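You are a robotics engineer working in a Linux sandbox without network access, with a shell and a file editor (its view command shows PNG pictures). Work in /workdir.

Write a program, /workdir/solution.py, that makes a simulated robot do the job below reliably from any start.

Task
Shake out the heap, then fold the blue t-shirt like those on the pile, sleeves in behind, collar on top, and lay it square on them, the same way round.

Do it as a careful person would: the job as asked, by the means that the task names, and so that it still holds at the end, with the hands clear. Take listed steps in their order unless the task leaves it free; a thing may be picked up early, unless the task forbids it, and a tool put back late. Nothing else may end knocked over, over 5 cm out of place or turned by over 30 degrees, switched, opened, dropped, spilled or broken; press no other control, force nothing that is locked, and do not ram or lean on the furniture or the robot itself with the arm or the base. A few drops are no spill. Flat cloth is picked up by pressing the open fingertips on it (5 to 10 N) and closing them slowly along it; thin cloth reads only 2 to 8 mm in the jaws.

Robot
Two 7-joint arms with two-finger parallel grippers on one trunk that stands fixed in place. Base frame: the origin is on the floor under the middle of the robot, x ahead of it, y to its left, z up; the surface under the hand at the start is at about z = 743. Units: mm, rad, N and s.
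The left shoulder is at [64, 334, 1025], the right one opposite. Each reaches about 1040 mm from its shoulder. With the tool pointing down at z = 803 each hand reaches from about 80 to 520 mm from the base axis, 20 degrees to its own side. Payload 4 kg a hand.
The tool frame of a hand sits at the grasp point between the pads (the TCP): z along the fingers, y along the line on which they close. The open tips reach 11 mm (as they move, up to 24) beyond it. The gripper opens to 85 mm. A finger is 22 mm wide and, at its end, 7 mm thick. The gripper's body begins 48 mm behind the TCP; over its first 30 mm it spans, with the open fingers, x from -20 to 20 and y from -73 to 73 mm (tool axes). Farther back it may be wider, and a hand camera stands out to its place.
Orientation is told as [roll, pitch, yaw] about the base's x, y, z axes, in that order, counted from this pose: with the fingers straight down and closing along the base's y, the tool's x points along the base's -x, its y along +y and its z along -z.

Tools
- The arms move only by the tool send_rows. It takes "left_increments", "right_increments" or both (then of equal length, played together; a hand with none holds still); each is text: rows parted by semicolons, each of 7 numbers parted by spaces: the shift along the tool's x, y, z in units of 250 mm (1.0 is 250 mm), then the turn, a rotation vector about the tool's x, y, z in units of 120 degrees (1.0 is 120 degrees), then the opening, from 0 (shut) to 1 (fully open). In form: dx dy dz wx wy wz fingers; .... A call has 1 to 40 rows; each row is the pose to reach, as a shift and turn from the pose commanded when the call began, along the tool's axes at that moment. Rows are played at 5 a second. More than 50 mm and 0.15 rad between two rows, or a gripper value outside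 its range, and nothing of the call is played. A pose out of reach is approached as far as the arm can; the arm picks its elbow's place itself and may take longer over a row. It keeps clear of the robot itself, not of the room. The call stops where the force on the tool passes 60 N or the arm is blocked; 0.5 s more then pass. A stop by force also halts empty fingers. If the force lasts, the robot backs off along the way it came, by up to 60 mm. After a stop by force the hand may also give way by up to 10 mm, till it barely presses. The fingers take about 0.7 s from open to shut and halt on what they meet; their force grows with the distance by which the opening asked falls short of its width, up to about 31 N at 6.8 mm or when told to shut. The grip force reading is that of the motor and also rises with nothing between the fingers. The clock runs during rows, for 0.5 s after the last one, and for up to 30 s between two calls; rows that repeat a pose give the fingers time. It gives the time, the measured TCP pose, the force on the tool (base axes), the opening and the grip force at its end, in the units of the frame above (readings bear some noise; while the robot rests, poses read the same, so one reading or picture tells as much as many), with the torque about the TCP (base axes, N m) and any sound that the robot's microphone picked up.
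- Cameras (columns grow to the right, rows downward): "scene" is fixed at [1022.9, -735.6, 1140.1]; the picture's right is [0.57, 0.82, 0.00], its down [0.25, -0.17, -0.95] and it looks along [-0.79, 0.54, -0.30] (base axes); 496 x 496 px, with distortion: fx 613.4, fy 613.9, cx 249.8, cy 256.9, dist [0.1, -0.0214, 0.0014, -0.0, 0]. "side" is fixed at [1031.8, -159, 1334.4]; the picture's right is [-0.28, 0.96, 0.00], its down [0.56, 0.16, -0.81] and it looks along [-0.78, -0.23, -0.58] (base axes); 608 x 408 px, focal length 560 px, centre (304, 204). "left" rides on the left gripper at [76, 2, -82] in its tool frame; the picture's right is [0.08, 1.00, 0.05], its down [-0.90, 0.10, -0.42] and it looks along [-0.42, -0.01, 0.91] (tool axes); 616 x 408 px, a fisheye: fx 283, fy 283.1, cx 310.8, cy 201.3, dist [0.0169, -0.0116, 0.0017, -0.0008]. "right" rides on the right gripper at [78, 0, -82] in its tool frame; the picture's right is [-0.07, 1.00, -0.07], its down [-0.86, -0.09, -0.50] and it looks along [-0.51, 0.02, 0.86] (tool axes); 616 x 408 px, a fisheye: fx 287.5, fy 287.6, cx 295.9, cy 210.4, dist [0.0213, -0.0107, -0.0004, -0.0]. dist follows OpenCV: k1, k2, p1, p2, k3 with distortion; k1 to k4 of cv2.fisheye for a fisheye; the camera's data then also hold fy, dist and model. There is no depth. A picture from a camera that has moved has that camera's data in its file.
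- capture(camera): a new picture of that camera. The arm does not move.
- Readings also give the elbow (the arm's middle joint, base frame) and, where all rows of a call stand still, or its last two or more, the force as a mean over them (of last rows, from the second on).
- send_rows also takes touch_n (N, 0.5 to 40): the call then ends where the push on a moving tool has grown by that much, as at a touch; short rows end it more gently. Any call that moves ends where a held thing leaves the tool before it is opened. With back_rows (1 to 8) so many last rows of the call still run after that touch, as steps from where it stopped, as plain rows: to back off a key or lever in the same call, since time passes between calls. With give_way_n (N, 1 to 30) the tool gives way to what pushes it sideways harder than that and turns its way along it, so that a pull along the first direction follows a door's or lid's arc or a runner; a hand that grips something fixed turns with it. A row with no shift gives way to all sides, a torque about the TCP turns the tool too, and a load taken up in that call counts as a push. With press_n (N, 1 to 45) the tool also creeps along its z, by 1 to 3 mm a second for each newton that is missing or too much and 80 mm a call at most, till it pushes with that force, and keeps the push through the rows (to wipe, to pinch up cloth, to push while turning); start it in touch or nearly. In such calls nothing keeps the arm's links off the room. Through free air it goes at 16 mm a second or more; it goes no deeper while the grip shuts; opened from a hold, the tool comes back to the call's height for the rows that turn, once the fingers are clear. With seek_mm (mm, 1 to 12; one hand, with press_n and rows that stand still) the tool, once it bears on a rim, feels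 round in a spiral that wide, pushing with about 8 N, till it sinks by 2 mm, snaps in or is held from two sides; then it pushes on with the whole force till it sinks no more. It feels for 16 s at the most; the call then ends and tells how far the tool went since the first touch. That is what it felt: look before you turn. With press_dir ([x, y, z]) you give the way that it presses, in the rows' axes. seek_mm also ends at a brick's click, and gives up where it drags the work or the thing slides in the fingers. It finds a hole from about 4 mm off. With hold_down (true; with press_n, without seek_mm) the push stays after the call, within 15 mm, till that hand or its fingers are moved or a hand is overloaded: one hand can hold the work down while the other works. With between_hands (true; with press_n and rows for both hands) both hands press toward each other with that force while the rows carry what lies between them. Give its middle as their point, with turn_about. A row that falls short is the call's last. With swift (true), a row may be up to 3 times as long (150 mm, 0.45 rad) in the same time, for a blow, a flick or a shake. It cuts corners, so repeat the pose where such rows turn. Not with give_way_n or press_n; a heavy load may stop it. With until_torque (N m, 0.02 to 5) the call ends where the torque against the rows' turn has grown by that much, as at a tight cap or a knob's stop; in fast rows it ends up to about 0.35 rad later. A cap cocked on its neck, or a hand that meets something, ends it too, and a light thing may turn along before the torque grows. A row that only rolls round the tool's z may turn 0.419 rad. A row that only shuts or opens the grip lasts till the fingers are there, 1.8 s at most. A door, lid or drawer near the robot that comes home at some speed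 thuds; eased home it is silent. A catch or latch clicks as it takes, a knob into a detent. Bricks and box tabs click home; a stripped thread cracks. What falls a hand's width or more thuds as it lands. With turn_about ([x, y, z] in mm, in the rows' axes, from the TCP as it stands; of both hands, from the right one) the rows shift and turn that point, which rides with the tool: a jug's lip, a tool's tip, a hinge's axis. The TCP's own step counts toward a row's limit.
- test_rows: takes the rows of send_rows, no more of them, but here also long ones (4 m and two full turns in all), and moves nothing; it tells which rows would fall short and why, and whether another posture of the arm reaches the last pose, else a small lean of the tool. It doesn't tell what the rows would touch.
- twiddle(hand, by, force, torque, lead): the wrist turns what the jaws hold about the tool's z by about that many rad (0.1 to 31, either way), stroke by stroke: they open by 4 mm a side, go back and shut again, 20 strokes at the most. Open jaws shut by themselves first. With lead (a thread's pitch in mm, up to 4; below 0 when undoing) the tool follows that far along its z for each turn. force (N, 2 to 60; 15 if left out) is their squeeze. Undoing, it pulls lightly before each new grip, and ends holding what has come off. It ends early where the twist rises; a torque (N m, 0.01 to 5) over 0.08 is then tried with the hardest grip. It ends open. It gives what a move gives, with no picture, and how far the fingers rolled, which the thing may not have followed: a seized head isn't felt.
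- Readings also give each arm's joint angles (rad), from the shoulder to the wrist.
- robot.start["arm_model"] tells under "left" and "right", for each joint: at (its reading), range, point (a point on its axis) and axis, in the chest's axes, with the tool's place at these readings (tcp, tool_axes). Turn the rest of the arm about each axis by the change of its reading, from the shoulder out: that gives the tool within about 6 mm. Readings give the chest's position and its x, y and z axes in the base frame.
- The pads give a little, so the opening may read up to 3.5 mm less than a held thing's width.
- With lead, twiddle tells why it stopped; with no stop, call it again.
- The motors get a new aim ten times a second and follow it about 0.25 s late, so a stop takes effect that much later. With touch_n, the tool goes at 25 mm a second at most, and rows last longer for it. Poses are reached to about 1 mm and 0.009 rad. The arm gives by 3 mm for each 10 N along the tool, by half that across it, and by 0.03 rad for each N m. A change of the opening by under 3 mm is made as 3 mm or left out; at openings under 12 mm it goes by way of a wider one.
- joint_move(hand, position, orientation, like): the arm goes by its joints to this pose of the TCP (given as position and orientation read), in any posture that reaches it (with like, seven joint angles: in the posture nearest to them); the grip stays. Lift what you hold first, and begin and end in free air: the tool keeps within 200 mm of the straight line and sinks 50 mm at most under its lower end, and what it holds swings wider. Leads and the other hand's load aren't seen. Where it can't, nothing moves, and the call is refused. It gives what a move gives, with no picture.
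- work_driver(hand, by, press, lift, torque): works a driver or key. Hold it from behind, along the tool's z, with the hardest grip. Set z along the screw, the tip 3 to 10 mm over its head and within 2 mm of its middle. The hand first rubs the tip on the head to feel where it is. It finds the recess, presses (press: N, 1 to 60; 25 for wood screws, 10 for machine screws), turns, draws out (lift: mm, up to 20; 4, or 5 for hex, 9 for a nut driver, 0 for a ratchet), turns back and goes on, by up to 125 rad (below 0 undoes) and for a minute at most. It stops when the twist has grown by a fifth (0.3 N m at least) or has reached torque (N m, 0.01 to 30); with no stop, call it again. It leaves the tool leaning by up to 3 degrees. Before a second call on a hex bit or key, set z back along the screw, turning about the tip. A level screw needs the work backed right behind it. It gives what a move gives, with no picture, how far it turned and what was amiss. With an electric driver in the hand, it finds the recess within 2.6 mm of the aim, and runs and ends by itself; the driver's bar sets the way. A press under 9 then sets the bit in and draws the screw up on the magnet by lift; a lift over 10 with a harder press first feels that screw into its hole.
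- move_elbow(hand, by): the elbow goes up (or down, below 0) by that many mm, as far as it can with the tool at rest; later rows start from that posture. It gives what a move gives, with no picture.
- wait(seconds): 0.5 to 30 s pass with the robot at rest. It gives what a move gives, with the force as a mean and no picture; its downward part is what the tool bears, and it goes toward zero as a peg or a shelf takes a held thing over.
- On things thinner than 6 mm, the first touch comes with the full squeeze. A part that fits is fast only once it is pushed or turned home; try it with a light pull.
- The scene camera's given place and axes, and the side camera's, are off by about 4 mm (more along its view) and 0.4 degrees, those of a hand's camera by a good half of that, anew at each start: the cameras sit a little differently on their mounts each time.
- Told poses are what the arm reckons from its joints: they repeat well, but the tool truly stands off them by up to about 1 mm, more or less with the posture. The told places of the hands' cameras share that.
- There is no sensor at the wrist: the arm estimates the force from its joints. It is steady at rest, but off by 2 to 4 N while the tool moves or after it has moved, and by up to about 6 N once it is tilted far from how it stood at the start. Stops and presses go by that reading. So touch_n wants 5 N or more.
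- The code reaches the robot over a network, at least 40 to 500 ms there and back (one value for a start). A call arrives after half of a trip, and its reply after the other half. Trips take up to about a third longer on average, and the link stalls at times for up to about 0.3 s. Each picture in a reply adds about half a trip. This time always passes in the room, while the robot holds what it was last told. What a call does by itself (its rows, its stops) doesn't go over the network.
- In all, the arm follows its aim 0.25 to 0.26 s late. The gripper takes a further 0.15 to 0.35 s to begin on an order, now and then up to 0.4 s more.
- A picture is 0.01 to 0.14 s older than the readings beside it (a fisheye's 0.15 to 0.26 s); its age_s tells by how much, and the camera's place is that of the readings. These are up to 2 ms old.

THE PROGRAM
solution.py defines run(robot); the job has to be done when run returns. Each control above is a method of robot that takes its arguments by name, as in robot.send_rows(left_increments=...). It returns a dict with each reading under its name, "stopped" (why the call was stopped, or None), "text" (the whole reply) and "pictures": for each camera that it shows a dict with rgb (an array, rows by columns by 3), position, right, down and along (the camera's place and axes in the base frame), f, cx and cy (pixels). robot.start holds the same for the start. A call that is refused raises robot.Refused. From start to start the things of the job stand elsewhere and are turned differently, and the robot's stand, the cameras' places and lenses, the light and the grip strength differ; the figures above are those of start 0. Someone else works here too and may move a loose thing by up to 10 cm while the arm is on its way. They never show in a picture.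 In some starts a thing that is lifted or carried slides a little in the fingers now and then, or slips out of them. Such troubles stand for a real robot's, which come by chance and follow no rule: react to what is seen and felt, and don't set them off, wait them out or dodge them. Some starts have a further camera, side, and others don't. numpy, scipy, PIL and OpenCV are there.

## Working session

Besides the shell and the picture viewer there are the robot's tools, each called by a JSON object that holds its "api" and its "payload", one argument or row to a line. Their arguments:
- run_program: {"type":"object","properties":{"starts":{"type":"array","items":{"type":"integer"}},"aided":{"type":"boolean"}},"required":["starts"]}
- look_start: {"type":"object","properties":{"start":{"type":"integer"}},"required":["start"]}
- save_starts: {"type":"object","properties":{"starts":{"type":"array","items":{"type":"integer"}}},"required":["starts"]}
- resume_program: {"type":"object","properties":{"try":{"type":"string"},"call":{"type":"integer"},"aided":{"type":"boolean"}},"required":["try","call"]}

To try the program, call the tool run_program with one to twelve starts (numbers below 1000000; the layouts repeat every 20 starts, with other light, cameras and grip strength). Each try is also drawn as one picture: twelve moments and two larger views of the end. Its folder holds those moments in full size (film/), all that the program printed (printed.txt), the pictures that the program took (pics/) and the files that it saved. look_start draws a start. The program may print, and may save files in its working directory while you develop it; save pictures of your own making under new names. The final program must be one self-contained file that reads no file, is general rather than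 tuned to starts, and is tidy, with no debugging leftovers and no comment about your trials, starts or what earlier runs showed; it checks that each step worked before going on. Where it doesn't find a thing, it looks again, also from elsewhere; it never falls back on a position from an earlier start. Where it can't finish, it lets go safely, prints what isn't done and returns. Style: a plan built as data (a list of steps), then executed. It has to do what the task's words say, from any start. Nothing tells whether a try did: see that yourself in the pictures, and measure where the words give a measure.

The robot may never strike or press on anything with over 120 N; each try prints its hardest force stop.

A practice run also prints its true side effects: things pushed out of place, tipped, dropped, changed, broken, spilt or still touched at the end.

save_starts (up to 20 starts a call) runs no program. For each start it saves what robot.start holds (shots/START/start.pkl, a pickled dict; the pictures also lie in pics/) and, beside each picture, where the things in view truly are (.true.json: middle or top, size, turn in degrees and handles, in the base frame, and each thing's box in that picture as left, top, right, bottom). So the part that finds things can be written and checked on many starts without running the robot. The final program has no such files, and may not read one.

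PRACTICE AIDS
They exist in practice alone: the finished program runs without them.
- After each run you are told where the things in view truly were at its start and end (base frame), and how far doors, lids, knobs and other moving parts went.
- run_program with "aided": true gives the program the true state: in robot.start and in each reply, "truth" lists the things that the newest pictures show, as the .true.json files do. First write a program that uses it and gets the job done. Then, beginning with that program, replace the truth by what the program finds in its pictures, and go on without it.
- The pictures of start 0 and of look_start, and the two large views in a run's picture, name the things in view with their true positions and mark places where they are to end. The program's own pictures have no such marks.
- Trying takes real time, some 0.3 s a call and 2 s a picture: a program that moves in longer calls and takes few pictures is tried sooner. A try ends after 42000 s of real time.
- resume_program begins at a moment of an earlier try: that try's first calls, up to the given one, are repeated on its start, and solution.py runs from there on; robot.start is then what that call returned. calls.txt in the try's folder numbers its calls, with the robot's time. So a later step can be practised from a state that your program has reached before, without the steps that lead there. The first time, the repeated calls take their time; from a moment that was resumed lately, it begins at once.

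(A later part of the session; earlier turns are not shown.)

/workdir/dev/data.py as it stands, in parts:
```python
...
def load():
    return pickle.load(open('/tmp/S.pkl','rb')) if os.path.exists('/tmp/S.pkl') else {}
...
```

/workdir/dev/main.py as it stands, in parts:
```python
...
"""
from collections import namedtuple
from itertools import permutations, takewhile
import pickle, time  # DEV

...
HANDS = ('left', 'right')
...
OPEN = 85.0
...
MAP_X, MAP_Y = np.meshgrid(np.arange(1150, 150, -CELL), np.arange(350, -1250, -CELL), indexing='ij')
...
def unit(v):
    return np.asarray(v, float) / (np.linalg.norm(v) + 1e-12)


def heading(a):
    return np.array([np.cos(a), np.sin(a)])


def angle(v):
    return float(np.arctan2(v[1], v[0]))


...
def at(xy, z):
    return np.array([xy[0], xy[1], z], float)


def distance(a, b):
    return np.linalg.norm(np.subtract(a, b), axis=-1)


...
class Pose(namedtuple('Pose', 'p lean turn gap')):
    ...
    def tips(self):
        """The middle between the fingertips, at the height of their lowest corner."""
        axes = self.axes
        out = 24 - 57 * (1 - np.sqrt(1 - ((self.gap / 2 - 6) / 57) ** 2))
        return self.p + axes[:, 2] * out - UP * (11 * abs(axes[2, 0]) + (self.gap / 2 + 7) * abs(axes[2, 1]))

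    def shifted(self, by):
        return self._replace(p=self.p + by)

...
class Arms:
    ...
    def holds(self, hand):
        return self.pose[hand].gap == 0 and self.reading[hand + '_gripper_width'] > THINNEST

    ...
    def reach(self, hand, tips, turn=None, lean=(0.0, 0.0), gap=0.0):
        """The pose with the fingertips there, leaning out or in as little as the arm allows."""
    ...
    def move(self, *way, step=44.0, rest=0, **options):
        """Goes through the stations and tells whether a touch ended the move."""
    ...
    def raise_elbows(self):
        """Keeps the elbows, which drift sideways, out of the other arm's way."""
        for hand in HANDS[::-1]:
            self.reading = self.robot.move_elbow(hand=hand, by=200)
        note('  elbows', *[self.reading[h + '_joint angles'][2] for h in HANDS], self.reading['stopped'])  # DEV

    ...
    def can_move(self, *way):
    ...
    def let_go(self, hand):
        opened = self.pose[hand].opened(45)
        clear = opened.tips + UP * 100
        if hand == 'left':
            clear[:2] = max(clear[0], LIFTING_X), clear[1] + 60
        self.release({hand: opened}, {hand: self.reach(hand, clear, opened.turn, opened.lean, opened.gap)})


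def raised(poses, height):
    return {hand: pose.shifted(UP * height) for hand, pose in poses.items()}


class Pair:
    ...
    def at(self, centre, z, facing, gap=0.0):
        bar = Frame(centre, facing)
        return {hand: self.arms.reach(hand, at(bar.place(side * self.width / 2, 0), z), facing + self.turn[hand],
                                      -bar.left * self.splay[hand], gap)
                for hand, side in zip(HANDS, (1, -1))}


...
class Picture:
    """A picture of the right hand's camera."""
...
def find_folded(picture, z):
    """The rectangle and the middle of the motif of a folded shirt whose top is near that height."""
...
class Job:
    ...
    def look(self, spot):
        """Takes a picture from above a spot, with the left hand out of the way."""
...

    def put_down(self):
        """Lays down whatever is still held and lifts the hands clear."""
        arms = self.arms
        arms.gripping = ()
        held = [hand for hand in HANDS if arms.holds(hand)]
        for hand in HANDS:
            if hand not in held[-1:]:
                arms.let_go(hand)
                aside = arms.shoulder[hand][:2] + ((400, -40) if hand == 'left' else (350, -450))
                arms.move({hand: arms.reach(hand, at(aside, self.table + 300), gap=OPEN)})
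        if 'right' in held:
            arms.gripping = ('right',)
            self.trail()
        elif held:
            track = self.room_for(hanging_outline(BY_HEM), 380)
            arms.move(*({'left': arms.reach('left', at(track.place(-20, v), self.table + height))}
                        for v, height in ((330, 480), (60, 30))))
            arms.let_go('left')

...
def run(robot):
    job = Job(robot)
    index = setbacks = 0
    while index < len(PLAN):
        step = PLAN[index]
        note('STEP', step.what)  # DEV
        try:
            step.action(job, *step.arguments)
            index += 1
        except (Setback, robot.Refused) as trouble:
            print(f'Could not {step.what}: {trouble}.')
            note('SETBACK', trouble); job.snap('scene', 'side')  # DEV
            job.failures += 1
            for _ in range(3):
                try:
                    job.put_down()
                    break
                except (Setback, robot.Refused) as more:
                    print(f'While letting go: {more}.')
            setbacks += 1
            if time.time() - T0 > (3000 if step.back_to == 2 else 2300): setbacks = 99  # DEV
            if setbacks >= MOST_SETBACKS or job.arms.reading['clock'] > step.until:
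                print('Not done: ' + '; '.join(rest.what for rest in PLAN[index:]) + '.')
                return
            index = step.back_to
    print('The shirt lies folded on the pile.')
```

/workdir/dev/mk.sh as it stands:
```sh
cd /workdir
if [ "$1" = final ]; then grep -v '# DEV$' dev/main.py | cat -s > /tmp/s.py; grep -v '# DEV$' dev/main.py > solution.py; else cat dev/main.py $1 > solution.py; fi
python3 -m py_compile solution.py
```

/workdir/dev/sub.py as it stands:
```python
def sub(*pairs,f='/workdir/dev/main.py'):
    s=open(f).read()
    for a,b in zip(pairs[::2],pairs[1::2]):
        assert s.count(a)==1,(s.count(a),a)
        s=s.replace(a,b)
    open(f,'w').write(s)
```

View /workdir/dev/o.png

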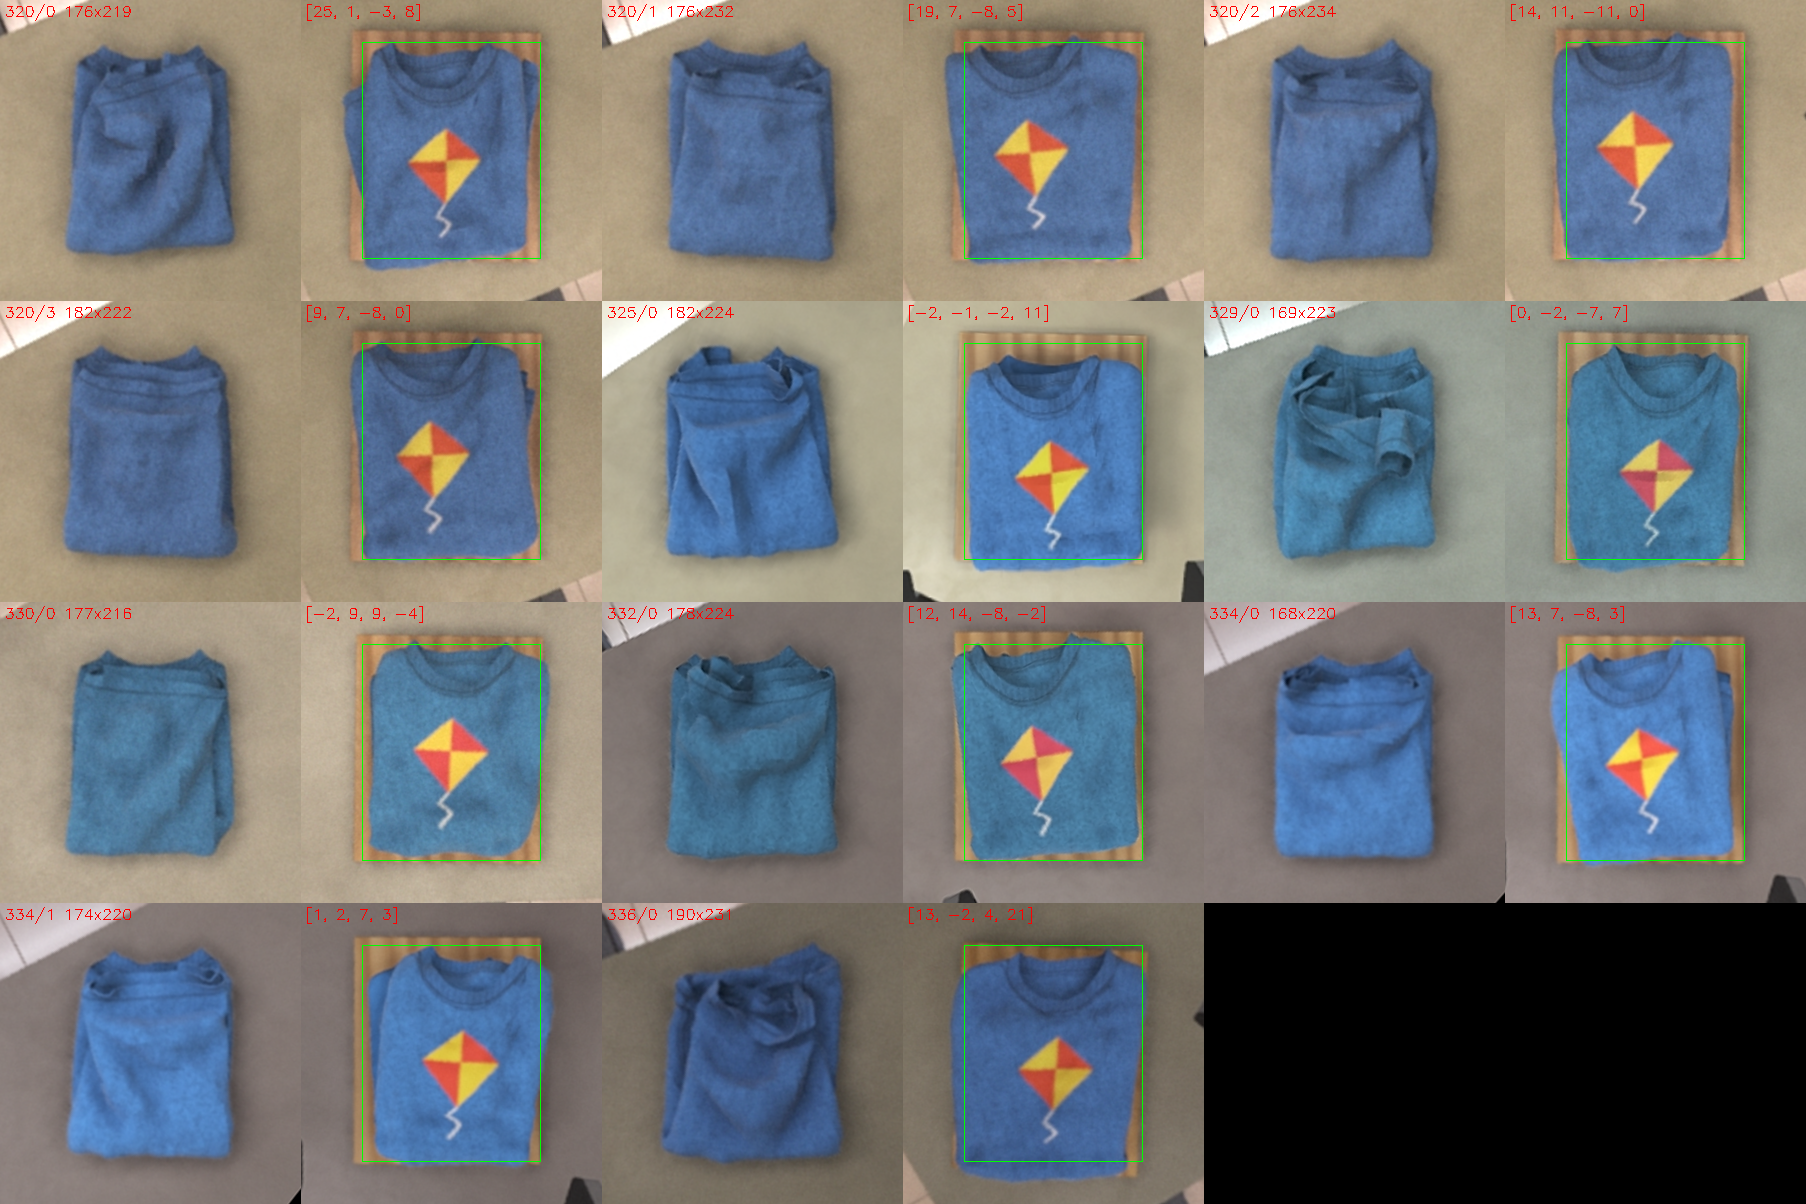

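```bash
cd /workdir && cat > dev/pl.py <<'E'
import sys,glob,json,numpy as np,cv2
from PIL import Image
sys.path.insert(0,'/workdir/dev')
import main; from main import *
d=sys.argv[1]; n=int(d.split('start')[1].strip('/'))
T=[t for t in json.load(open(f'/workdir/shots/{n%20}/pics/000_left.true.json'))['things'] if t['name'].startswith('folded')][0]
print(T['centre'],T['yaw'])
for p in sorted(glob.glob(d+'/pics/*_right.png'),key=lambda p:int(p.split('/')[-1].split('_')[0])):
    c=json.load(open(p[:-3]+'json'))
    if distance(c['position'][:2],T['centre'][:2])>70: continue
    c['rgb']=np.array(Image.open(p).convert('RGB'))
    P=Picture.__new__(Picture); P.camera={k:np.array(v) if isinstance(v,list) else v for k,v in c.items()}; P.eye=np.array(c['position']); P.behind_fingers=lambda r:np.zeros(MAP_X.shape,bool)
    v=find_folded(P,T['centre'][2]+3)
    print(p.split('/')[-1],v and (v[0].origin.round(),round(np.degrees(v[0].direction),1)))
E
python3 dev/pl.py runs/049_start336 | head -30
```

```text
[549.0, -30.0, 780.0] -116.0
010_right.png (array([548., -24.]), np.float64(-25.5))
015_right.png (array([547., -23.]), np.float64(-25.7))
028_right.png (array([548., -25.]), np.float64(-23.8))
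048_right.png (array([548., -24.]), np.float64(-25.5))
075_right.png (array([548., -23.]), np.float64(-26.4))
104_right.png (array([548., -25.]), np.float64(-24.3))
131_right.png (array([548., -26.]), np.float64(-24.0))
157_right.png (array([548., -23.]), np.float64(-26.0))
187_right.png (array([540., -24.]), np.float64(-26.6))
208_right.png (array([540., -23.]), np.float64(-27.2))
231_right.png (array([540., -24.]), np.float64(-26.6))
254_right.png (array([540., -24.]), np.float64(-26.6))
276_right.png (array([539., -23.]), np.float64(-26.6))
344_right.png (array([540., -23.]), np.float64(-26.6))
362_right.png (array([537., -20.]), np.float64(-24.3))
374_right.png (array([538., -20.]), np.float64(-24.4))
398_right.png (array([540., -23.]), np.float64(-27.2))
414_right.png (array([540., -24.]), np.float64(-26.6))
441_right.png (array([540., -24.]), np.float64(-26.6))
466_right.png (array([540., -23.]), np.float64(-26.6))
491_right.png (array([540., -24.]), np.float64(-26.6))
518_right.png (array([539., -23.]), np.float64(-26.6))
543_right.png (array([539., -23.]), np.float64(-27.2))
565_right.png (array([540., -24.]), np.float64(-26.6))
586_right.png (array([539., -23.]), np.float64(-26.6))
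649_right.png (array([540., -24.]), np.float64(-26.6))
667_right.png (array([534., -21.]), np.float64(-27.6))
```

```bash
cd /workdir && python3 dev/rs.py runs/049_start336 125 215 | grep -v moved; ls runs/049_start336/pics | grep png | awk -F_ '$1>150 && $1<192' | tr '\n' ' '; awk '$1>135 && $1<178' runs/049_start336/calls.txt | awk '{printf "%s:%s:%s  ", $1,$2,$4} END{print ""}' | fold -w 200; cp dev/o.png dev/o1.png; python3 dev/rs.py runs/049_start329 380 510 | grep -v moved
```

```text
131 m12.9 a0.62 0 [ 29.  23.   0. 136. 147.]
157 m6.2 a0.88 0 [-153.  -13.    0.  147.  232.]
187 m10.8 a0.86 0 [-76.  -2.   0. 154. 209.]
208 m4.3 a0.92 1 [ 30.   1. 150. 154. 168.]
157_right.png 159_right.png 161_right.png 163_right.png 165_right.png 167_right.png 170_right.png 187_right.png 189_right.png 191_right.png 136:262.5:send_rows  137:262.7:capture  138:265.5:send_rows  139:265.7:capture  140:266.3:test_rows  141:270.0:send_rows  142:271.1:move_elbow  143:272.1:move_elbow  144:273.8:send_rows  145:277.6:sen
d_rows  146:282.1:send_rows  147:283.1:send_rows  148:284.1:send_rows  149:285.2:send_rows  150:287.8:send_rows  151:293.3:send_rows  152:295.7:send_rows  153:300.9:send_rows  154:301.1:capture  155:3
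03.8:send_rows  156:304.0:capture  157:306.7:send_rows  158:306.9:capture  159:309.0:send_rows  160:309.2:capture  161:311.4:send_rows  162:311.6:capture  163:312.2:test_rows  164:316.4:send_rows  165
:317.4:move_elbow  166:319.1:move_elbow  167:320.6:send_rows  168:323.4:send_rows  169:328.7:send_rows  170:334.5:send_rows  171:336.2:send_rows  172:341.1:send_rows  173:341.4:capture  174:344.0:send
_rows  175:344.2:capture  176:346.6:send_rows  177:346.8:capture  
381 m11.8 a0.80 0 [-150.   22.   97.  140.  144.]
403 m11.5 a0.80 0 [ 43.   3.   0. 146. 158.]
418 m9.0 a0.83 0 [ 44. -48. 110. 122. 129.]
439 m12.6 a0.75 0 [-147.    4.   98.  141.  143.]
461 m15.1 a0.75 0 [ 44.   6.   0. 141. 134.]
476 m11.8 a0.79 0 [ 53.  21. 142. 123. 134.]
495 m17.0 a0.78 0 [135.   7.   0. 128. 175.]
```

View /workdir/dev/o1.png

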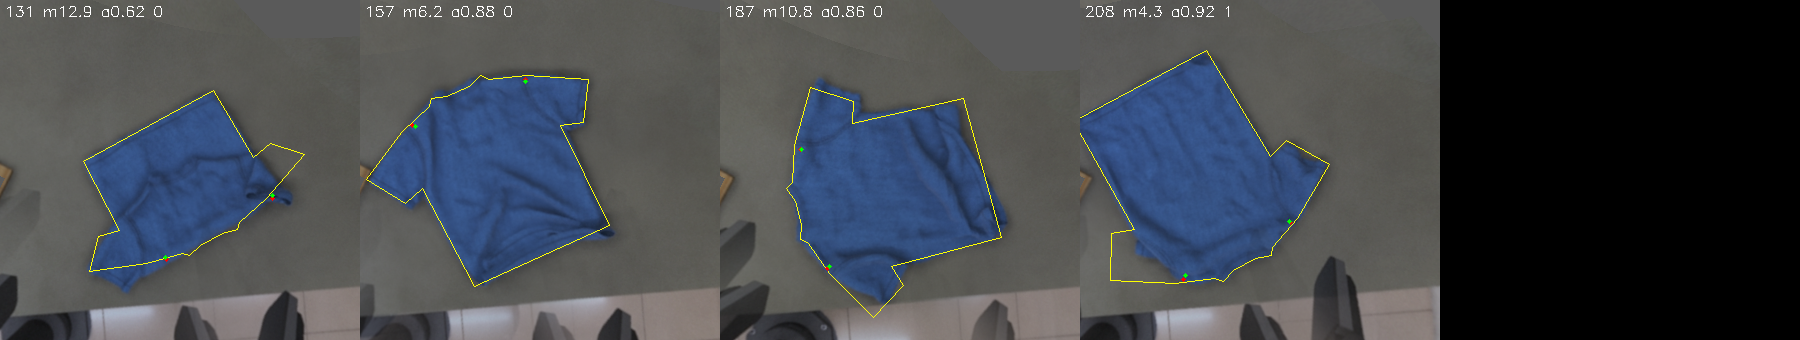

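View /workdir/dev/o.png

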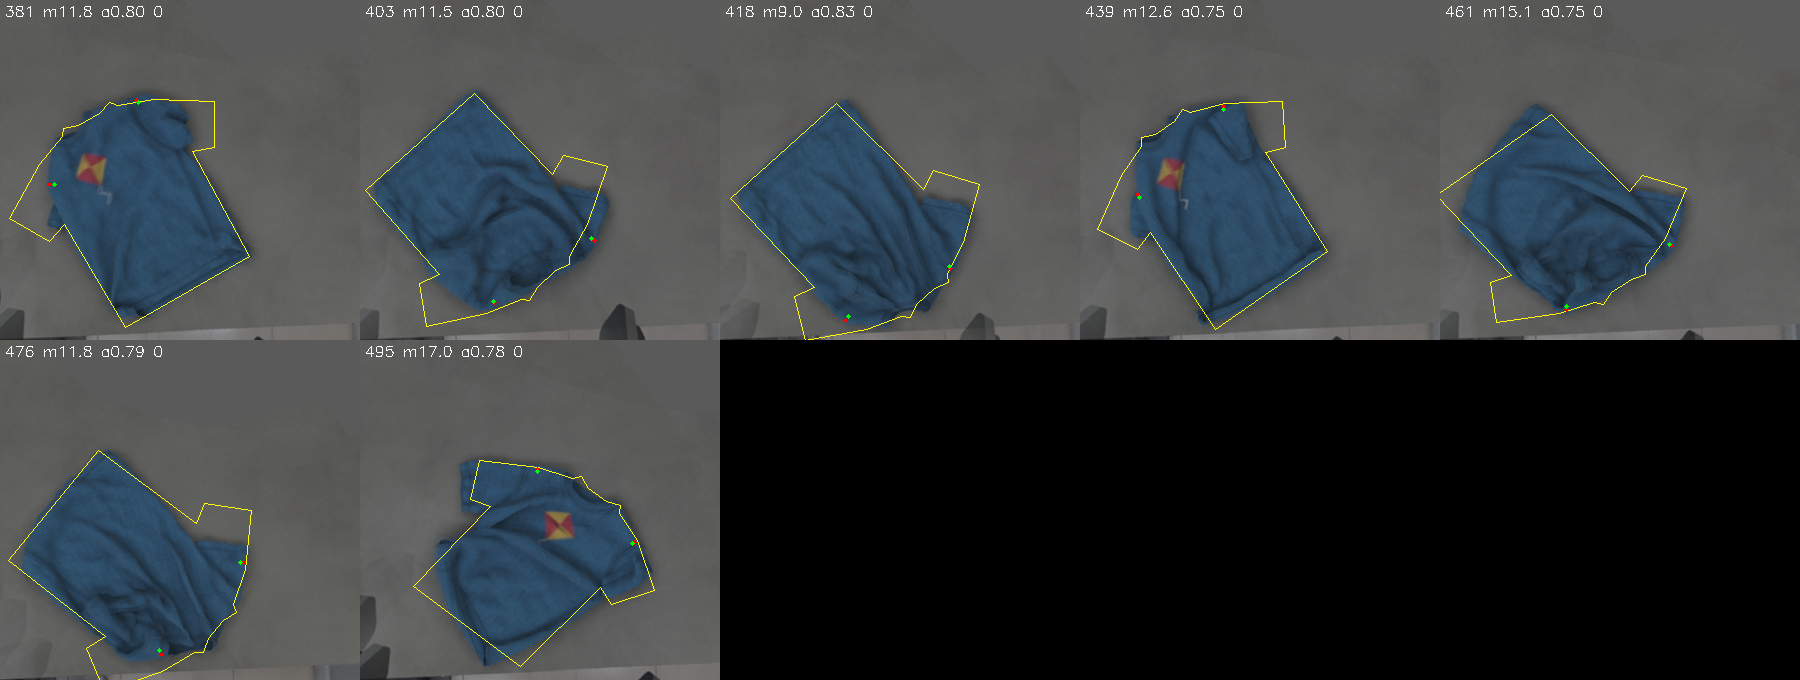

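```bash
cd /workdir && sed -n 1205,1245p dev/main.py && cat > /tmp/e.py <<'E'
from sub import sub
sub('''    def put_down(self):
        """Lays down whatever is still held and lifts the hands clear."""
        arms = self.arms
        arms.gripping = ()
        held = [hand for hand in HANDS if arms.holds(hand)]
        for hand in HANDS:
            if hand not in held[-1:]:
                arms.let_go(hand)
                aside = arms.shoulder[hand][:2] + ((400, -40) if hand == 'left' else (350, -450))
                arms.move({hand: arms.reach(hand, at(aside, self.table + 300), gap=OPEN)})
''','''    def withdraw(self, hand):
        """Opens a hand and takes it out to its own side, even if the other arm bars the way straight up."""
        arms = self.arms
        with suppress(Setback):
            arms.let_go(hand)
        pose = arms.pose[hand]
        aside = arms.shoulder[hand][:2] + ((400, -40) if hand == 'left' else (350, -450))
        clear = at(pose.tips[:2] + unit(aside - pose.tips[:2]) * 120, max(pose.tips[2], self.table + 200))
        arms.move({hand: arms.reach(hand, clear, pose.turn, pose.lean, pose.gap)},
                  {hand: arms.reach(hand, at(aside, self.table + 300), gap=OPEN)})

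    def put_down(self, order):
        """Lays down whatever is still held and lifts the hands clear, in that order."""
        arms = self.arms
        arms.gripping = ()
        held = [hand for hand in HANDS if arms.holds(hand)]
        for hand in order:
            if hand not in held[-1:]:
                self.withdraw(hand)
''',
'''from collections import namedtuple
''','''from collections import namedtuple
from contextlib import suppress
''',
'''            for _ in range(3):
                try:
                    job.put_down()
''','''            for order in (HANDS, HANDS[::-1]) * 2:
                try:
                    job.put_down(order)
''')
E
cd dev && PYTHONPATH=. python3 /tmp/e.py && cd .. && cat > dev/t329.py <<'E'

class Loud:
    def __init__(s,r): s.r=r; s.start=r.start; s.Refused=r.Refused
    def __getattr__(s,n):
        f=getattr(s.r,n)
        def g(**k):
            o=f(**k)
            if n!='capture':
                print(n,[h for h in k if 'incr' in h] or k,'L',o.get('left_position'),'R',o.get('right_position'),'F',o.get('left_force'),o.get('right_force'),'|',o['stopped'],'|',' '.join(l for l in o['text'].split('\n') if ': [' not in l and 'width' not in l and 'grasp_f' not in l)[:260])
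            return o
        return g
def run(robot):
    print(robot.start['text'][:1500])
    job=Job(Loud(robot))
    print(job.arms.pose)
    for order in (HANDS, HANDS[::-1]) * 2:
        try:
            job.put_down(order); print('FREE'); break
        except (Setback, robot.Refused) as more: print('while',more)
    job.look((576,-37)); job.look((550,-500)); print('LOOKED')
E
sh dev/mk.sh dev/t329.py
```

```text
    Step('see that it is folded like the others', Job.inspect, (), 1),
    Step('take it by its fold', Job.take_packet, (), 1),
    Step('lay it on the pile, collar on top', Job.stack, (), 1),
    Step('see that it lies square and flat', Job.verify, (), 1, 2800),
]
MOST_SETBACKS = 40


def run(robot):
    job = Job(robot)
    index = setbacks = 0
    while index < len(PLAN):
        step = PLAN[index]
        note('STEP', step.what)  # DEV
        try:
            step.action(job, *step.arguments)
            index += 1
        except (Setback, robot.Refused) as trouble:
            print(f'Could not {step.what}: {trouble}.')
            note('SETBACK', trouble); job.snap('scene', 'side')  # DEV
            job.failures += 1
            for _ in range(3):
                try:
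                    job.put_down()
                    break
                except (Setback, robot.Refused) as more:
                    print(f'While letting go: {more}.')
            setbacks += 1
            if time.time() - T0 > (3000 if step.back_to == 2 else 2300): setbacks = 99  # DEV
            if setbacks >= MOST_SETBACKS or job.arms.reading['clock'] > step.until:
                print('Not done: ' + '; '.join(rest.what for rest in PLAN[index:]) + '.')
                return
            index = step.back_to
    print('The shirt lies folded on the pile.')
```

{"api": "resume_program", "payload": {
  "try": "049_start329",
  "call": 464
}}

```text
start 329: the program crashed; ended at 867 s after 63 calls; force stops 0; side effects: none; picture: runs/050_start329/film.png
truly, at the start (base frame, mm): blue t-shirt middle [550.0, -344.0, 771.0], its own corners (two of the hem, then the upper outer ends) [[501.0, -300.0, 745.0], [489.0, -391.0, 745.0], [504.0, -429.0, 744.0], [546.0, -251.0, 744.0]], the middle of its top edge [630.0, -407.0, 745.0], 20% lying open; folded blue t-shirt middle [576.0, -37.0, 782.0], turned -85.0 degrees; folded blue t-shirt middle [585.0, -33.0, 761.0], turned -87.0 degrees; pile board middle [579.0, -34.0, 747.0], turned -86.0 degrees
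truly, at the end (base frame, mm): blue t-shirt middle [536.0, -515.0, 752.0], its own corners (two of the hem, then the upper outer ends) [[522.0, -364.0, 768.0], [340.0, -426.0, 748.0], [533.0, -724.0, 764.0], [721.0, -382.0, 752.0]], the middle of its top edge [662.0, -632.0, 745.0], 74% lying open; folded blue t-shirt middle [576.0, -37.0, 782.0], turned -85.0 degrees; folded blue t-shirt middle [585.0, -33.0, 761.0], turned -87.0 degrees; pile board middle [579.0, -34.0, 747.0], turned -86.0 degrees
 far as the arm can: row 1 (row 1: the arm would meet the other arm; sh
move_elbow {'hand': 'right', 'by': 200} L [468.3, -336.4, 948.0] R [550.8, -337.5, 842.3] F [-0.4, -1.7, 1.5] [1.4, 0.2, -2.9] | None | clock: 863.0 right hand out of reach, approached as far as the arm can: row 1
move_elbow {'hand': 'left', 'by': 200} L [468.3, -336.5, 947.9] R [551.0, -337.5, 842.2] F [-0.2, -1.8, 1.5] [1.4, 0.3, -2.9] | None | clock: 863.9 left hand out of reach, approached as far as the arm can: row 1
send_rows ['left_increments', 'right_increments'] L [468.3, -336.5, 947.9] R [551.0, -337.5, 842.2] F [-0.3, -1.6, 1.6] [1.5, 0.2, -2.9] | None | clock: 864.7 left hand out of reach, approached as far as the arm can: row 1 (row 1: the arm would meet the other arm; short by 41.0 mm and 0.052 rad) right hand out of reach, approached as far as the arm can: row 1 (row 1: the arm would meet the other arm; sh
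move_elbow {'hand': 'right', 'by': 200} L [468.3, -336.5, 947.9] R [551.0, -337.5, 842.2] F [-0.2, -1.8, 1.7] [1.4, 0.2, -2.9] | None | clock: 865.5 right hand out of reach, approached as far as the arm can: row 1
move_elbow {'hand': 'left', 'by': 200} L [468.3, -336.5, 947.9] R [551.0, -337.5, 842.2] F [-0.3, -1.7, 1.4] [1.4, 0.2, -3.0] | None | clock: 866.4 left hand out of reach, approached as far as the arm can: row 1
send_rows ['left_increments', 'right_increments'] L [468.3, -336.5, 947.9] R [551.0, -337.5, 842.2] F [-0.2, -1.8, 1.7] [1.4, 0.2, -3.0] | None | clock: 867.2 left hand out of reach, approached as far as the arm can: row 1 (row 1: the arm would meet the other arm; short by 41.0 mm and 0.052 rad) right hand out of reach, approached as far as the arm can: row 1 (row 1: the arm would meet the other arm; sh
Traceback (most recent call last):
  File "solution.py", line 1268, in run
    job.look((576,-37)); job.look((550,-500)); print('LOOKED')
    ~~~~~~~~^^^^^^^^^^^
  File "solution.py", line 641, in look
    arms.move({'left': left, 'right': right}, rest=1)
    ~~~~~~~~~^^^^^^^^^^^^^^^^^^^^^^^^^^^^^^^^^^^^^^^^
  File "solution.py", line 284, in move
    return self.play(paths, **options)
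           ~~~~~~~~~^^^^^^^^^^^^^^^^^^
  File "solution.py", line 270, in play
    raise Blocked('a move fell short')
<run_path>.Blocked: a move fell short
```

```bash
cd /workdir; cut -c1-420 runs/050_start329/printed.txt | grep -v "^move_elbow" | head -70
```

```text
clock: 809.8
left_position: [469.6, -345.3, 928.8]
left_orientation: [0.026, 0.363, 2.424]
left_force: [0.8, -1.1, -1.1]
left_torque: [-0.07, 0.04, 0.24]
left_gripper_width: 45.3
left_grasp_force: 0.0
left_joint angles: [1.114, 1.068, 0.222, 0.534, -0.117, 1.194, -0.293]
left_elbow: [228.0, 0.9, 1226.0]
left hand out of reach, approached as far as the arm can: row 6 (row 6: the arm would meet the other arm; short by 19.0 mm and 0.0 rad)
right_position: [551.5, -344.7, 831.5]
right_orientation: [-0.002, 0.002, -2.365]
right_force: [0.7, 1.0, 0.2]
right_torque: [-0.19, 0.02, 0.03]
right_gripper_width: 49.3
right_grasp_force: 0.1
right_joint angles: [-0.309, 0.723, -0.443, 1.635, 0.377, 0.869, 0.494]
right_elbow: [321.7, -420.0, 1342.2]
left joints allow a turn about the tool's z of: [3.491, 0.0]
chest position: [-0.1, 0.0, 1024.8]
chest axes: [[1.0, 0.0001, 0.0], [-0.0001, 1.0, 0.0], [0.0, 0.0, 1.0]]
{'left': Pose(p=array([ 469.6, -345.3,  928.8]), lean=array([ 0.3, -0.3]), turn=-0.7223644235381337, gap=45.3), 'right': Pose(p=array([ 551.5, -344.7,  831.5]), lean=array([0., 0.]), turn=0.7765946535911263, gap=49.3)}
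send_rows ['left_increments'] L [470.0, -343.9, 931.5] R [551.4, -344.7, 831.4] F [0.5, -1.2, -1.3] [0.7, 1.0, 0.2] | None | clock: 810.9 left hand out of reach, approached as far as the arm can: row 2 (row 2: the arm would meet the other arm; short by 37.0 mm and 0.0 rad)
send_rows ['left_increments'] L [470.7, -342.0, 933.1] R [551.5, -344.6, 831.8] F [0.8, -1.7, -0.3] [0.3, -0.5, 0.5] | None | clock: 813.9 left hand out of reach, approached as far as the arm can: row 2 (row 2: the arm would meet the other arm; short by 33.0 mm and 0.0 rad)
send_rows ['left_increments'] L [470.3, -342.2, 934.6] R [551.6, -344.6, 831.8] F [1.5, -1.3, 0.3] [0.7, 0.2, -0.8] | None | clock: 817.0 left hand out of reach, approached as far as the arm can: row 2 (row 2: the arm would meet the other arm; short by 32.0 mm and 0.0 rad)
send_rows ['left_increments'] L [470.2, -342.0, 935.8] R [551.5, -344.6, 831.8] F [1.4, -1.1, -0.7] [0.7, 0.3, -0.8] | None | clock: 817.8 left hand out of reach, approached as far as the arm can: row 1 (row 1: the arm would meet the other arm; short by 41.0 mm and 0.0 rad)
send_rows ['left_increments'] L [470.1, -342.0, 935.6] R [551.5, -344.6, 831.8] F [1.5, -1.3, -0.4] [0.8, 0.2, -0.8] | None | clock: 820.3 left hand out of reach, approached as far as the arm can: row 1 (row 1: the arm would meet the other arm; short by 41.0 mm and 0.0 rad)
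send_rows ['left_increments'] L [470.2, -342.0, 935.6] R [551.5, -344.6, 831.8] F [1.3, -1.1, -0.6] [0.8, 0.2, -0.8] | None | clock: 822.9 left hand out of reach, approached as far as the arm can: row 1 (row 1: the arm would meet the other arm; short by 41.0 mm and 0.0 rad)
while a move fell short
send_rows ['right_increments'] L [470.1, -342.0, 935.6] R [551.6, -344.5, 839.2] F [1.3, -1.1, -0.1] [-0.5, 0.9, 0.3] | None | clock: 824.3 right hand out of reach, approached as far as the arm can: row 2 (row 2: the arm would meet the other arm; short by 26.0 mm and 0.0 rad)
send_rows ['right_increments'] L [470.1, -342.0, 935.6] R [551.9, -344.6, 833.1] F [1.3, -0.9, 0.0] [0.9, -0.3, 1.7] | None | clock: 827.1 right hand out of reach, approached as far as the arm can: row 2 (row 2: the arm would meet the other arm; short by 32.0 mm and 0.0 rad)
send_rows ['right_increments'] L [470.1, -342.0, 935.6] R [552.0, -344.6, 833.2] F [1.1, -1.0, 0.2] [1.0, -0.3, 1.6] | None | clock: 829.8 right hand out of reach, approached as far as the arm can: row 2 (row 2: the arm would meet the other arm; short by 32.0 mm and 0.0 rad)
send_rows ['right_increments'] L [470.1, -342.0, 935.6] R [552.0, -344.6, 833.2] F [1.2, -0.9, -0.1] [0.9, -0.3, 1.7] | None | clock: 830.6 right hand out of reach, approached as far as the arm can: row 1 (row 1: the arm would meet the other arm; short by 36.0 mm and 0.0 rad)
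send_rows ['right_increments'] L [470.1, -342.0, 935.6] R [551.9, -344.6, 833.2] F [1.1, -0.7, 0.0] [0.9, -0.3, 1.6] | None | clock: 833.2 right hand out of reach, approached as far as the arm can: row 1 (row 1: the arm would meet the other arm; short by 36.0 mm and 0.0 rad)
send_rows ['right_increments'] L [470.1, -342.0, 935.6] R [551.9, -344.6, 833.2] F [1.2, -1.1, 0.0] [0.9, -0.3, 1.6] | None | clock: 835.8 right hand out of reach, approached as far as the arm can: row 1 (row 1: the arm would meet the other arm; short by 36.0 mm and 0.0 rad)
while a move fell short
send_rows ['left_increments'] L [468.6, -337.2, 948.1] R [551.9, -344.6, 833.2] F [0.2, -0.8, -0.9] [0.9, -0.3, 1.7] | None | clock: 836.7 left hand out of reach, approached as far as the arm can: row 2 (row 2: the arm would meet the other arm; short by 36.0 mm and 0.0 rad)
send_rows ['left_increments'] L [467.5, -336.3, 950.3] R [552.0, -344.6, 833.2] F [-0.6, -1.1, -0.5] [1.0, -0.2, 1.6] | None | clock: 839.5 left hand out of reach, approached as far as the arm can: row 2 (row 2: the arm would meet the other arm; short by 33.0 mm and 0.0 rad)
send_rows ['left_increments'] L [468.2, -338.2, 947.4] R [552.0, -344.6, 833.2] F [-0.7, -0.3, -1.0] [0.9, -0.3, 1.7] | None | clock: 842.3 left hand out of reach, approached as far as the arm can: row 2 (row 2: the arm would meet the other arm; short by 37.0 mm and 0.0 rad)
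send_rows ['left_increments'] L [468.1, -338.1, 947.1] R [552.0, -344.6, 833.2] F [-0.5, -0.5, -0.8] [1.0, -0.3, 1.7] | None | clock: 843.1 left hand out of reach, approached as far as the arm can: row 1 (row 1: the arm would meet the other arm; short by 41.0 mm and 0.0 rad)
send_rows ['left_increments'] L [468.1, -338.2, 947.2] R [552.0, -344.6, 833.2] F [-0.8, -0.4, -0.9] [0.8, -0.3, 1.7] | None | clock: 845.6 left hand out of reach, approached as far as the arm can: row 1 (row 1: the arm would meet the other arm; short by 41.0 mm and 0.0 rad)
send_rows ['left_increments'] L [468.2, -338.1, 947.2] R [552.0, -344.6, 833.2] F [-0.6, -0.4, -1.1] [0.9, -0.2, 1.7] | None | clock: 848.2 left hand out of reach, approached as far as the arm can: row 1 (row 1: the arm would meet the other arm; short by 41.0 mm and 0.0 rad)
while a move fell short
send_rows ['right_increments'] L [468.2, -338.2, 947.2] R [551.6, -344.5, 834.6] F [-0.8, -0.6, -0.8] [0.1, 0.3, 0.8] | None | clock: 849.0 right hand out of reach, approached as far as the arm can: row 1 (row 1: the arm would meet the other arm; short by 9.0 mm and 0.0 rad)
send_rows ['right_increments'] L [468.1, -338.2, 947.2] R [551.5, -344.5, 834.6] F [-0.7, -0.5, -0.8] [0.1, 0.3, 0.8] | None | clock: 851.6 right hand out of reach, approached as far as the arm can: row 1 (row 1: the arm would meet the other arm; short by 9.0 mm and 0.0 rad)
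send_rows ['right_increments'] L [468.1, -338.2, 947.2] R [551.5, -344.5, 834.6] F [-0.7, -0.3, -0.9] [0.2, 0.3, 0.8] | None | clock: 854.1 right hand out of reach, approached as far as the arm can: row 1 (row 1: the arm would meet the other arm; short by 9.0 mm and 0.0 rad)
send_rows ['right_increments'] L [468.1, -338.2, 947.2] R [551.5, -344.5, 834.6] F [-0.6, -0.3, -0.9] [0.2, 0.4, 0.7] | None | clock: 854.9 right hand out of reach, approached as far as the arm can: row 1 (row 1: the arm would meet the other arm; short by 35.0 mm and 0.0 rad)
send_rows ['right_increments'] L [468.2, -338.2, 947.2] R [551.5, -344.5, 834.6] F [-0.6, -0.5, -0.8] [0.2, 0.4, 0.8] | None | clock: 857.5 right hand out of reach, approached as far as the arm can: row 1 (row 1: the arm would meet the other arm; short by 35.0 mm and 0.0 rad)
send_rows ['right_increments'] L [468.1, -338.2, 947.2] R [551.5, -344.5, 834.6] F [-0.7, -0.3, -1.0] [0.2, 0.3, 0.7] | None | clock: 860.0 right hand out of reach, approached as far as the arm can: row 1 (row 1: the arm would meet the other arm; short by 35.0 mm and 0.0 rad)
while a move fell short
send_rows ['left_increments', 'right_increments'] L [468.3, -336.6, 947.9] R [551.4, -336.9, 841.7] F [0.0, -2.0, 1.5] [1.7, -1.5, -2.1] | None | clock: 862.1 left hand out of reach, approached as far as the arm can: row 1 (row 1: the arm would meet the other arm; short by 41.0 mm and 0.052 rad) right hand out of reach, approached as far as the arm can: row 1 (row 1: the arm would meet the other arm; sh
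send_rows ['left_increments', 'right_increments'] L [468.3, -336.5, 947.9] R [551.0, -337.5, 842.2] F [-0.3, -1.6, 1.6] [1.5, 0.2, -2.9] | None | clock: 864.7 left hand out of reach, approached as far as the arm can: row 1 (row 1: the arm would meet the other arm; short by 41.0 mm and 0.052 rad) right hand out of reach, approached as far as the arm can: row 1 (row 1: the arm would meet the other arm; sh
send_rows ['left_increments', 'right_increments'] L [468.3, -336.5, 947.9] R [551.0, -337.5, 842.2] F [-0.2, -1.8, 1.7] [1.4, 0.2, -3.0] | None | clock: 867.2 left hand out of reach, approached as far as the arm can: row 1 (row 1: the arm would meet the other arm; short by 41.0 mm and 0.052 rad) right hand out of reach, approached as far as the arm can: row 1 (row 1: the arm would meet the other arm; sh
Traceback (most recent call last):
  File "solution.py", line 1268, in run
    job.look((576,-37)); job.look((550,-500)); print('LOOKED')
    ~~~~~~~~^^^^^^^^^^^
  File "solution.py", line 641, in look
    arms.move({'left': left, 'right': right}, rest=1)
    ~~~~~~~~~^^^^^^^^^^^^^^^^^^^^^^^^^^^^^^^^^^^^^^^^
  File "solution.py", line 284, in move
    return self.play(paths, **options)
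           ~~~~~~~~~^^^^^^^^^^^^^^^^^^
  File "solution.py", line 270, in play
    raise Blocked('a move fell short')
<run_path>.Blocked: a move fell short
```

```bash
cd /workdir && cat > /tmp/e.py <<'E'
from sub import sub
s=open('/workdir/dev/main.py').read()
a=s.index('    def withdraw(self, hand):'); b=s.index("        if 'right' in held:")
sub(s[a:b],'''    def part_hands(self):
        """Frees hands that bar each other: each goes off by the open way that leads most directly apart."""
        arms = self.arms
        for hand, other in permutations(HANDS[::-1]):
            pose = arms.pose[hand]
            away, rise = angle(pose.p - arms.pose[other].p), max(self.table + 80 - pose.tips[2], 0)
            for off in (0, 0.6, -0.6, 1.2, -1.2):
                way = [{hand: pose.shifted(at(heading(away + off) * far, min(rise, 2 * far)))} for far in (10, 40, 80)]
                if arms.can_move(*way):
                    arms.move(*way)
                    break

    def withdraw(self, hand):
        """Opens a hand and takes it out to its own side."""
        arms = self.arms
        aside = arms.shoulder[hand][:2] + ((400, -40) if hand == 'left' else (350, -450))
        try:
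            arms.let_go(hand)
            arms.move({hand: arms.reach(hand, at(aside, self.table + 300), gap=OPEN)})
        except Setback:
            self.part_hands()
            raise

    def put_down(self, order):
        """Takes the hands away in that order, and lays down whatever is still held."""
        arms = self.arms
        arms.gripping = ()
        held = [hand for hand in HANDS if arms.holds(hand)]
        for hand in order:
            if hand not in held[-1:]:
                self.withdraw(hand)
''',
'''from contextlib import suppress
''','',
'(HANDS, HANDS[::-1]) * 2','(HANDS[::-1], HANDS) * 2')
E
cd dev && PYTHONPATH=. python3 /tmp/e.py && cd .. && python3 - <<'E'
s=open('/workdir/dev/t329.py').read()
s=s[:s.index('def run')]+'''def recover(job,robot,orders):
    for order in orders:
        try:
            job.put_down(order); print('FREE'); return
        except (Setback, robot.Refused) as more: print('WHILE',more)
    print('STUCK')
def run(robot):
    job=Job(Loud(robot)); arms=job.arms
    hook=dict(arms.pose)
    A=(HANDS[::-1],HANDS)*2
    print('== hooked'); recover(job,robot,A)
    job.look((576,-37)); job.look((550,-500)); print('LOOKED')
    cross={'left':hook['left'].shifted(np.array([-115,-65,-100.])),'right':hook['right']}
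    for name,orders in (('crossed',A),('crossed, left only',(('left',),)*4)):
        print('==',name)
        try: arms.move(cross); arms.raise_elbows(); arms.move(raised(cross,-35))
        except Setback as e: print('approach',e)
        recover(job,robot,orders)
        try: job.look((576,-37)); job.look((550,-500)); print('LOOKED')
        except Setback as e: print('look',e)
'''
open('/workdir/dev/t329.py','w').write(s)
E
sh dev/mk.sh dev/t329.py
```

```text
(no output)
```

{"api": "resume_program", "payload": {
  "try": "049_start329",
  "call": 464
}}

```text
start 329: the program ran to its end; ended at 892 s after 42 calls; force stops 0; side effects: none; picture: runs/051_start329/film.png
truly, at the start (base frame, mm): blue t-shirt middle [550.0, -344.0, 771.0], its own corners (two of the hem, then the upper outer ends) [[501.0, -300.0, 745.0], [489.0, -391.0, 745.0], [504.0, -429.0, 744.0], [546.0, -251.0, 744.0]], the middle of its top edge [630.0, -407.0, 745.0], 20% lying open; folded blue t-shirt middle [576.0, -37.0, 782.0], turned -85.0 degrees; folded blue t-shirt middle [585.0, -33.0, 761.0], turned -87.0 degrees; pile board middle [579.0, -34.0, 747.0], turned -86.0 degrees
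truly, at the end (base frame, mm): blue t-shirt middle [536.0, -516.0, 752.0], its own corners (two of the hem, then the upper outer ends) [[522.0, -366.0, 767.0], [339.0, -426.0, 748.0], [533.0, -724.0, 764.0], [721.0, -382.0, 752.0]], the middle of its top edge [662.0, -632.0, 745.0], 74% lying open; folded blue t-shirt middle [576.0, -37.0, 782.0], turned -85.0 degrees
.035 rad)
move_elbow {'hand': 'right', 'by': 200} L [471.9, -351.1, 884.6] R [551.7, -345.0, 797.0] F [1.1, -1.4, -1.4] [0.1, -0.2, 0.9] | None | clock: 871.5 right hand out of reach, approached as far as the arm can: row 1
move_elbow {'hand': 'left', 'by': 200} L [471.9, -351.1, 884.5] R [551.7, -345.0, 797.1] F [1.0, -1.4, -1.5] [0.1, -0.2, 0.9] | None | clock: 872.4 left hand out of reach, approached as far as the arm can: row 1
send_rows ['left_increments'] L [472.1, -349.7, 885.5] R [551.7, -345.0, 797.0] F [1.0, -1.9, -1.3] [0.0, -0.2, 0.9] | None | clock: 873.7 left hand out of reach, approached as far as the arm can: row 1 (row 1: the arm would meet the other arm; short by 22.0 mm and 0.017 rad)
move_elbow {'hand': 'right', 'by': 200} L [472.1, -349.7, 885.4] R [551.7, -345.0, 797.1] F [1.0, -1.7, -1.1] [0.1, -0.1, 0.9] | None | clock: 874.6 right hand out of reach, approached as far as the arm can: row 1
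move_elbow {'hand': 'left', 'by': 200} L [472.1, -349.7, 885.4] R [551.7, -345.0, 797.0] F [1.0, -1.7, -1.5] [0.1, -0.1, 0.9] | None | clock: 875.5 left hand out of reach, approached as far as the arm can: row 1
send_rows ['left_increments'] L [472.1, -349.7, 885.4] R [551.7, -345.0, 797.0] F [1.2, -1.9, -1.4] [0.1, -0.1, 0.9] | None | clock: 876.2 left hand out of reach, approached as far as the arm can: row 1 (row 1: the arm would meet the other arm; short by 22.0 mm and 0.017 rad)
test_rows ['right_increments'] L None R None F None None | None | every row is in reach
send_rows ['right_increments'] L [471.9, -349.8, 885.6] R [631.6, -340.0, 844.8] F [0.9, -1.9, -1.1] [-0.2, 0.2, 0.4] | None | clock: 877.5
test_rows ['left_increments'] L None R None F None None | None | every row is in reach
send_rows ['left_increments'] L [392.7, -355.3, 884.2] R [631.4, -340.1, 844.6] F [0.6, -0.2, -1.2] [-0.3, 0.0, 0.5] | None | clock: 879.6
WHILE a move fell short
send_rows ['left_increments'] L [485.0, -292.6, 996.2] R [631.4, -340.1, 844.5] F [1.1, -1.3, -1.4] [-0.3, 0.0, 0.7] | None | clock: 881.9
send_rows ['left_increments'] L [464.0, 292.2, 1051.5] R [631.4, -340.1, 844.5] F [0.0, -0.9, 0.3] [0.0, 0.4, 0.8] | None | clock: 886.0
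FREE
send_rows ['left_increments', 'right_increments'] L [464.2, 293.2, 1052.2] R [538.6, -58.2, 1086.8] F [0.3, -1.7, 0.0] [-0.2, -1.7, 2.1] | None | clock: 889.4
send_rows ['left_increments', 'right_increments'] L [464.2, 293.2, 1052.2] R [508.0, -486.2, 1087.8] F [0.7, -0.3, -0.4] [1.6, 0.1, 1.5] | None | clock: 892.3
LOOKED
```

```bash
cd /workdir; sed -e 's/ F \[[^|]*|/ |/' -e 's/hand out of reach, approached as far as the arm can//g' -e 's/_increments//g' runs/051_start329/printed.txt | cut -c1-240 | grep -v "^move_elbow" | head -70
```

```text
== hooked
send_rows ['right'] L [468.3, -348.9, 969.2] R [550.5, -349.1, 913.3] | None | clock: 811.6
send_rows ['right'] L [470.1, -345.5, 929.0] R [407.1, -784.5, 1055.5] | None | clock: 815.2
send_rows ['left'] L [484.6, -285.0, 1028.6] R [407.4, -784.0, 1055.0] | None | clock: 816.7
send_rows ['left'] L [464.0, 292.5, 1052.3] R [407.3, -784.2, 1055.1] | None | clock: 820.9
FREE
send_rows ['left', 'right'] L [463.4, 293.3, 1053.7] R [537.9, -59.1, 1086.1] | None | clock: 825.8
send_rows ['left', 'right'] L [463.5, 293.0, 1053.7] R [508.9, -485.5, 1088.2] | None | clock: 829.5
LOOKED
== crossed
send_rows ['left', 'right'] L [354.9, -410.5, 828.7] R [551.6, -344.7, 831.7] | None | clock: 834.2
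send_rows ['left', 'right'] L [355.7, -410.9, 794.5] R [551.3, -344.8, 796.7] | None | clock: 837.7
send_rows ['right'] L [355.7, -410.8, 794.1] R [551.7, -344.6, 896.9] | None | clock: 840.1
send_rows ['right'] L [355.5, -411.0, 793.6] R [408.3, -784.3, 1056.0] | None | clock: 844.4
send_rows ['left'] L [484.8, -350.7, 893.7] R [408.2, -784.3, 1055.8] | None | clock: 846.0
send_rows ['left'] L [464.4, 292.8, 1053.7] R [408.2, -784.3, 1055.9] | None | clock: 850.6
FREE
send_rows ['left', 'right'] L [464.4, 292.8, 1053.7] R [538.4, -59.4, 1087.1] | None | clock: 855.5
send_rows ['left', 'right'] L [463.3, 293.0, 1053.7] R [508.7, -485.1, 1087.7] | None | clock: 859.2
LOOKED
== crossed, left only
send_rows ['left', 'right'] L [356.2, -410.9, 829.3] R [551.7, -344.7, 832.3] | None | clock: 864.1
send_rows ['left', 'right'] L [356.2, -412.2, 797.6] R [552.1, -344.9, 797.0] | None | clock: 867.0
send_rows ['left'] L [473.2, -356.6, 884.5] R [551.8, -345.0, 797.2] | None | clock: 868.6 left : row 5 (row 5: the arm would meet the other arm; short by 18.0 mm and 0.0 rad)
send_rows ['left'] L [471.9, -351.3, 884.6] R [551.7, -345.1, 797.1] | None | clock: 870.6 left : row 1 (row 1: the arm would meet the other arm; short by 36.0 mm and 0.035 rad)
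send_rows ['left'] L [472.1, -349.7, 885.5] R [551.7, -345.0, 797.0] | None | clock: 873.7 left : row 1 (row 1: the arm would meet the other arm; short by 22.0 mm and 0.017 rad)
send_rows ['left'] L [472.1, -349.7, 885.4] R [551.7, -345.0, 797.0] | None | clock: 876.2 left : row 1 (row 1: the arm would meet the other arm; short by 22.0 mm and 0.017 rad)
test_rows ['right'] L None R None F None None | None | every row is in reach
send_rows ['right'] L [471.9, -349.8, 885.6] R [631.6, -340.0, 844.8] | None | clock: 877.5
test_rows ['left'] L None R None F None None | None | every row is in reach
send_rows ['left'] L [392.7, -355.3, 884.2] R [631.4, -340.1, 844.6] | None | clock: 879.6
WHILE a move fell short
send_rows ['left'] L [485.0, -292.6, 996.2] R [631.4, -340.1, 844.5] | None | clock: 881.9
send_rows ['left'] L [464.0, 292.2, 1051.5] R [631.4, -340.1, 844.5] | None | clock: 886.0
FREE
send_rows ['left', 'right'] L [464.2, 293.2, 1052.2] R [538.6, -58.2, 1086.8] | None | clock: 889.4
send_rows ['left', 'right'] L [464.2, 293.2, 1052.2] R [508.0, -486.2, 1087.8] | None | clock: 892.3
LOOKED
```

```bash
cd /workdir && sed -n 1,5p runs/051_start329/printed.txt | cut -c1-500; ls runs/051_start329/film
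```

```text
== hooked
send_rows ['right_increments'] L [468.3, -348.9, 969.2] R [550.5, -349.1, 913.3] F [-7.0, 2.4, 36.4] [9.0, -5.1, -37.8] | None | clock: 811.6
send_rows ['right_increments'] L [470.1, -345.5, 929.0] R [407.1, -784.5, 1055.5] F [0.4, -1.2, -0.6] [0.7, 0.8, 0.9] | None | clock: 815.2
send_rows ['left_increments'] L [484.6, -285.0, 1028.6] R [407.4, -784.0, 1055.0] F [0.0, -1.0, 0.3] [0.5, -0.2, 1.3] | None | clock: 816.7
send_rows ['left_increments'] L [464.0, 292.5, 1052.3] R [407.3, -784.2, 1055.1] F [-0.1, 0.0, 0.5] [0.4, 0.1, 0.5] | None | clock: 820.9
00_808s.png
01_808s.png
02_808s.png
03_851s.png
04_851s.png
05_851s.png
06_851s.png
07_851s.png
08_851s.png
09_892s.png
10_892s.png
11_892s.png
```

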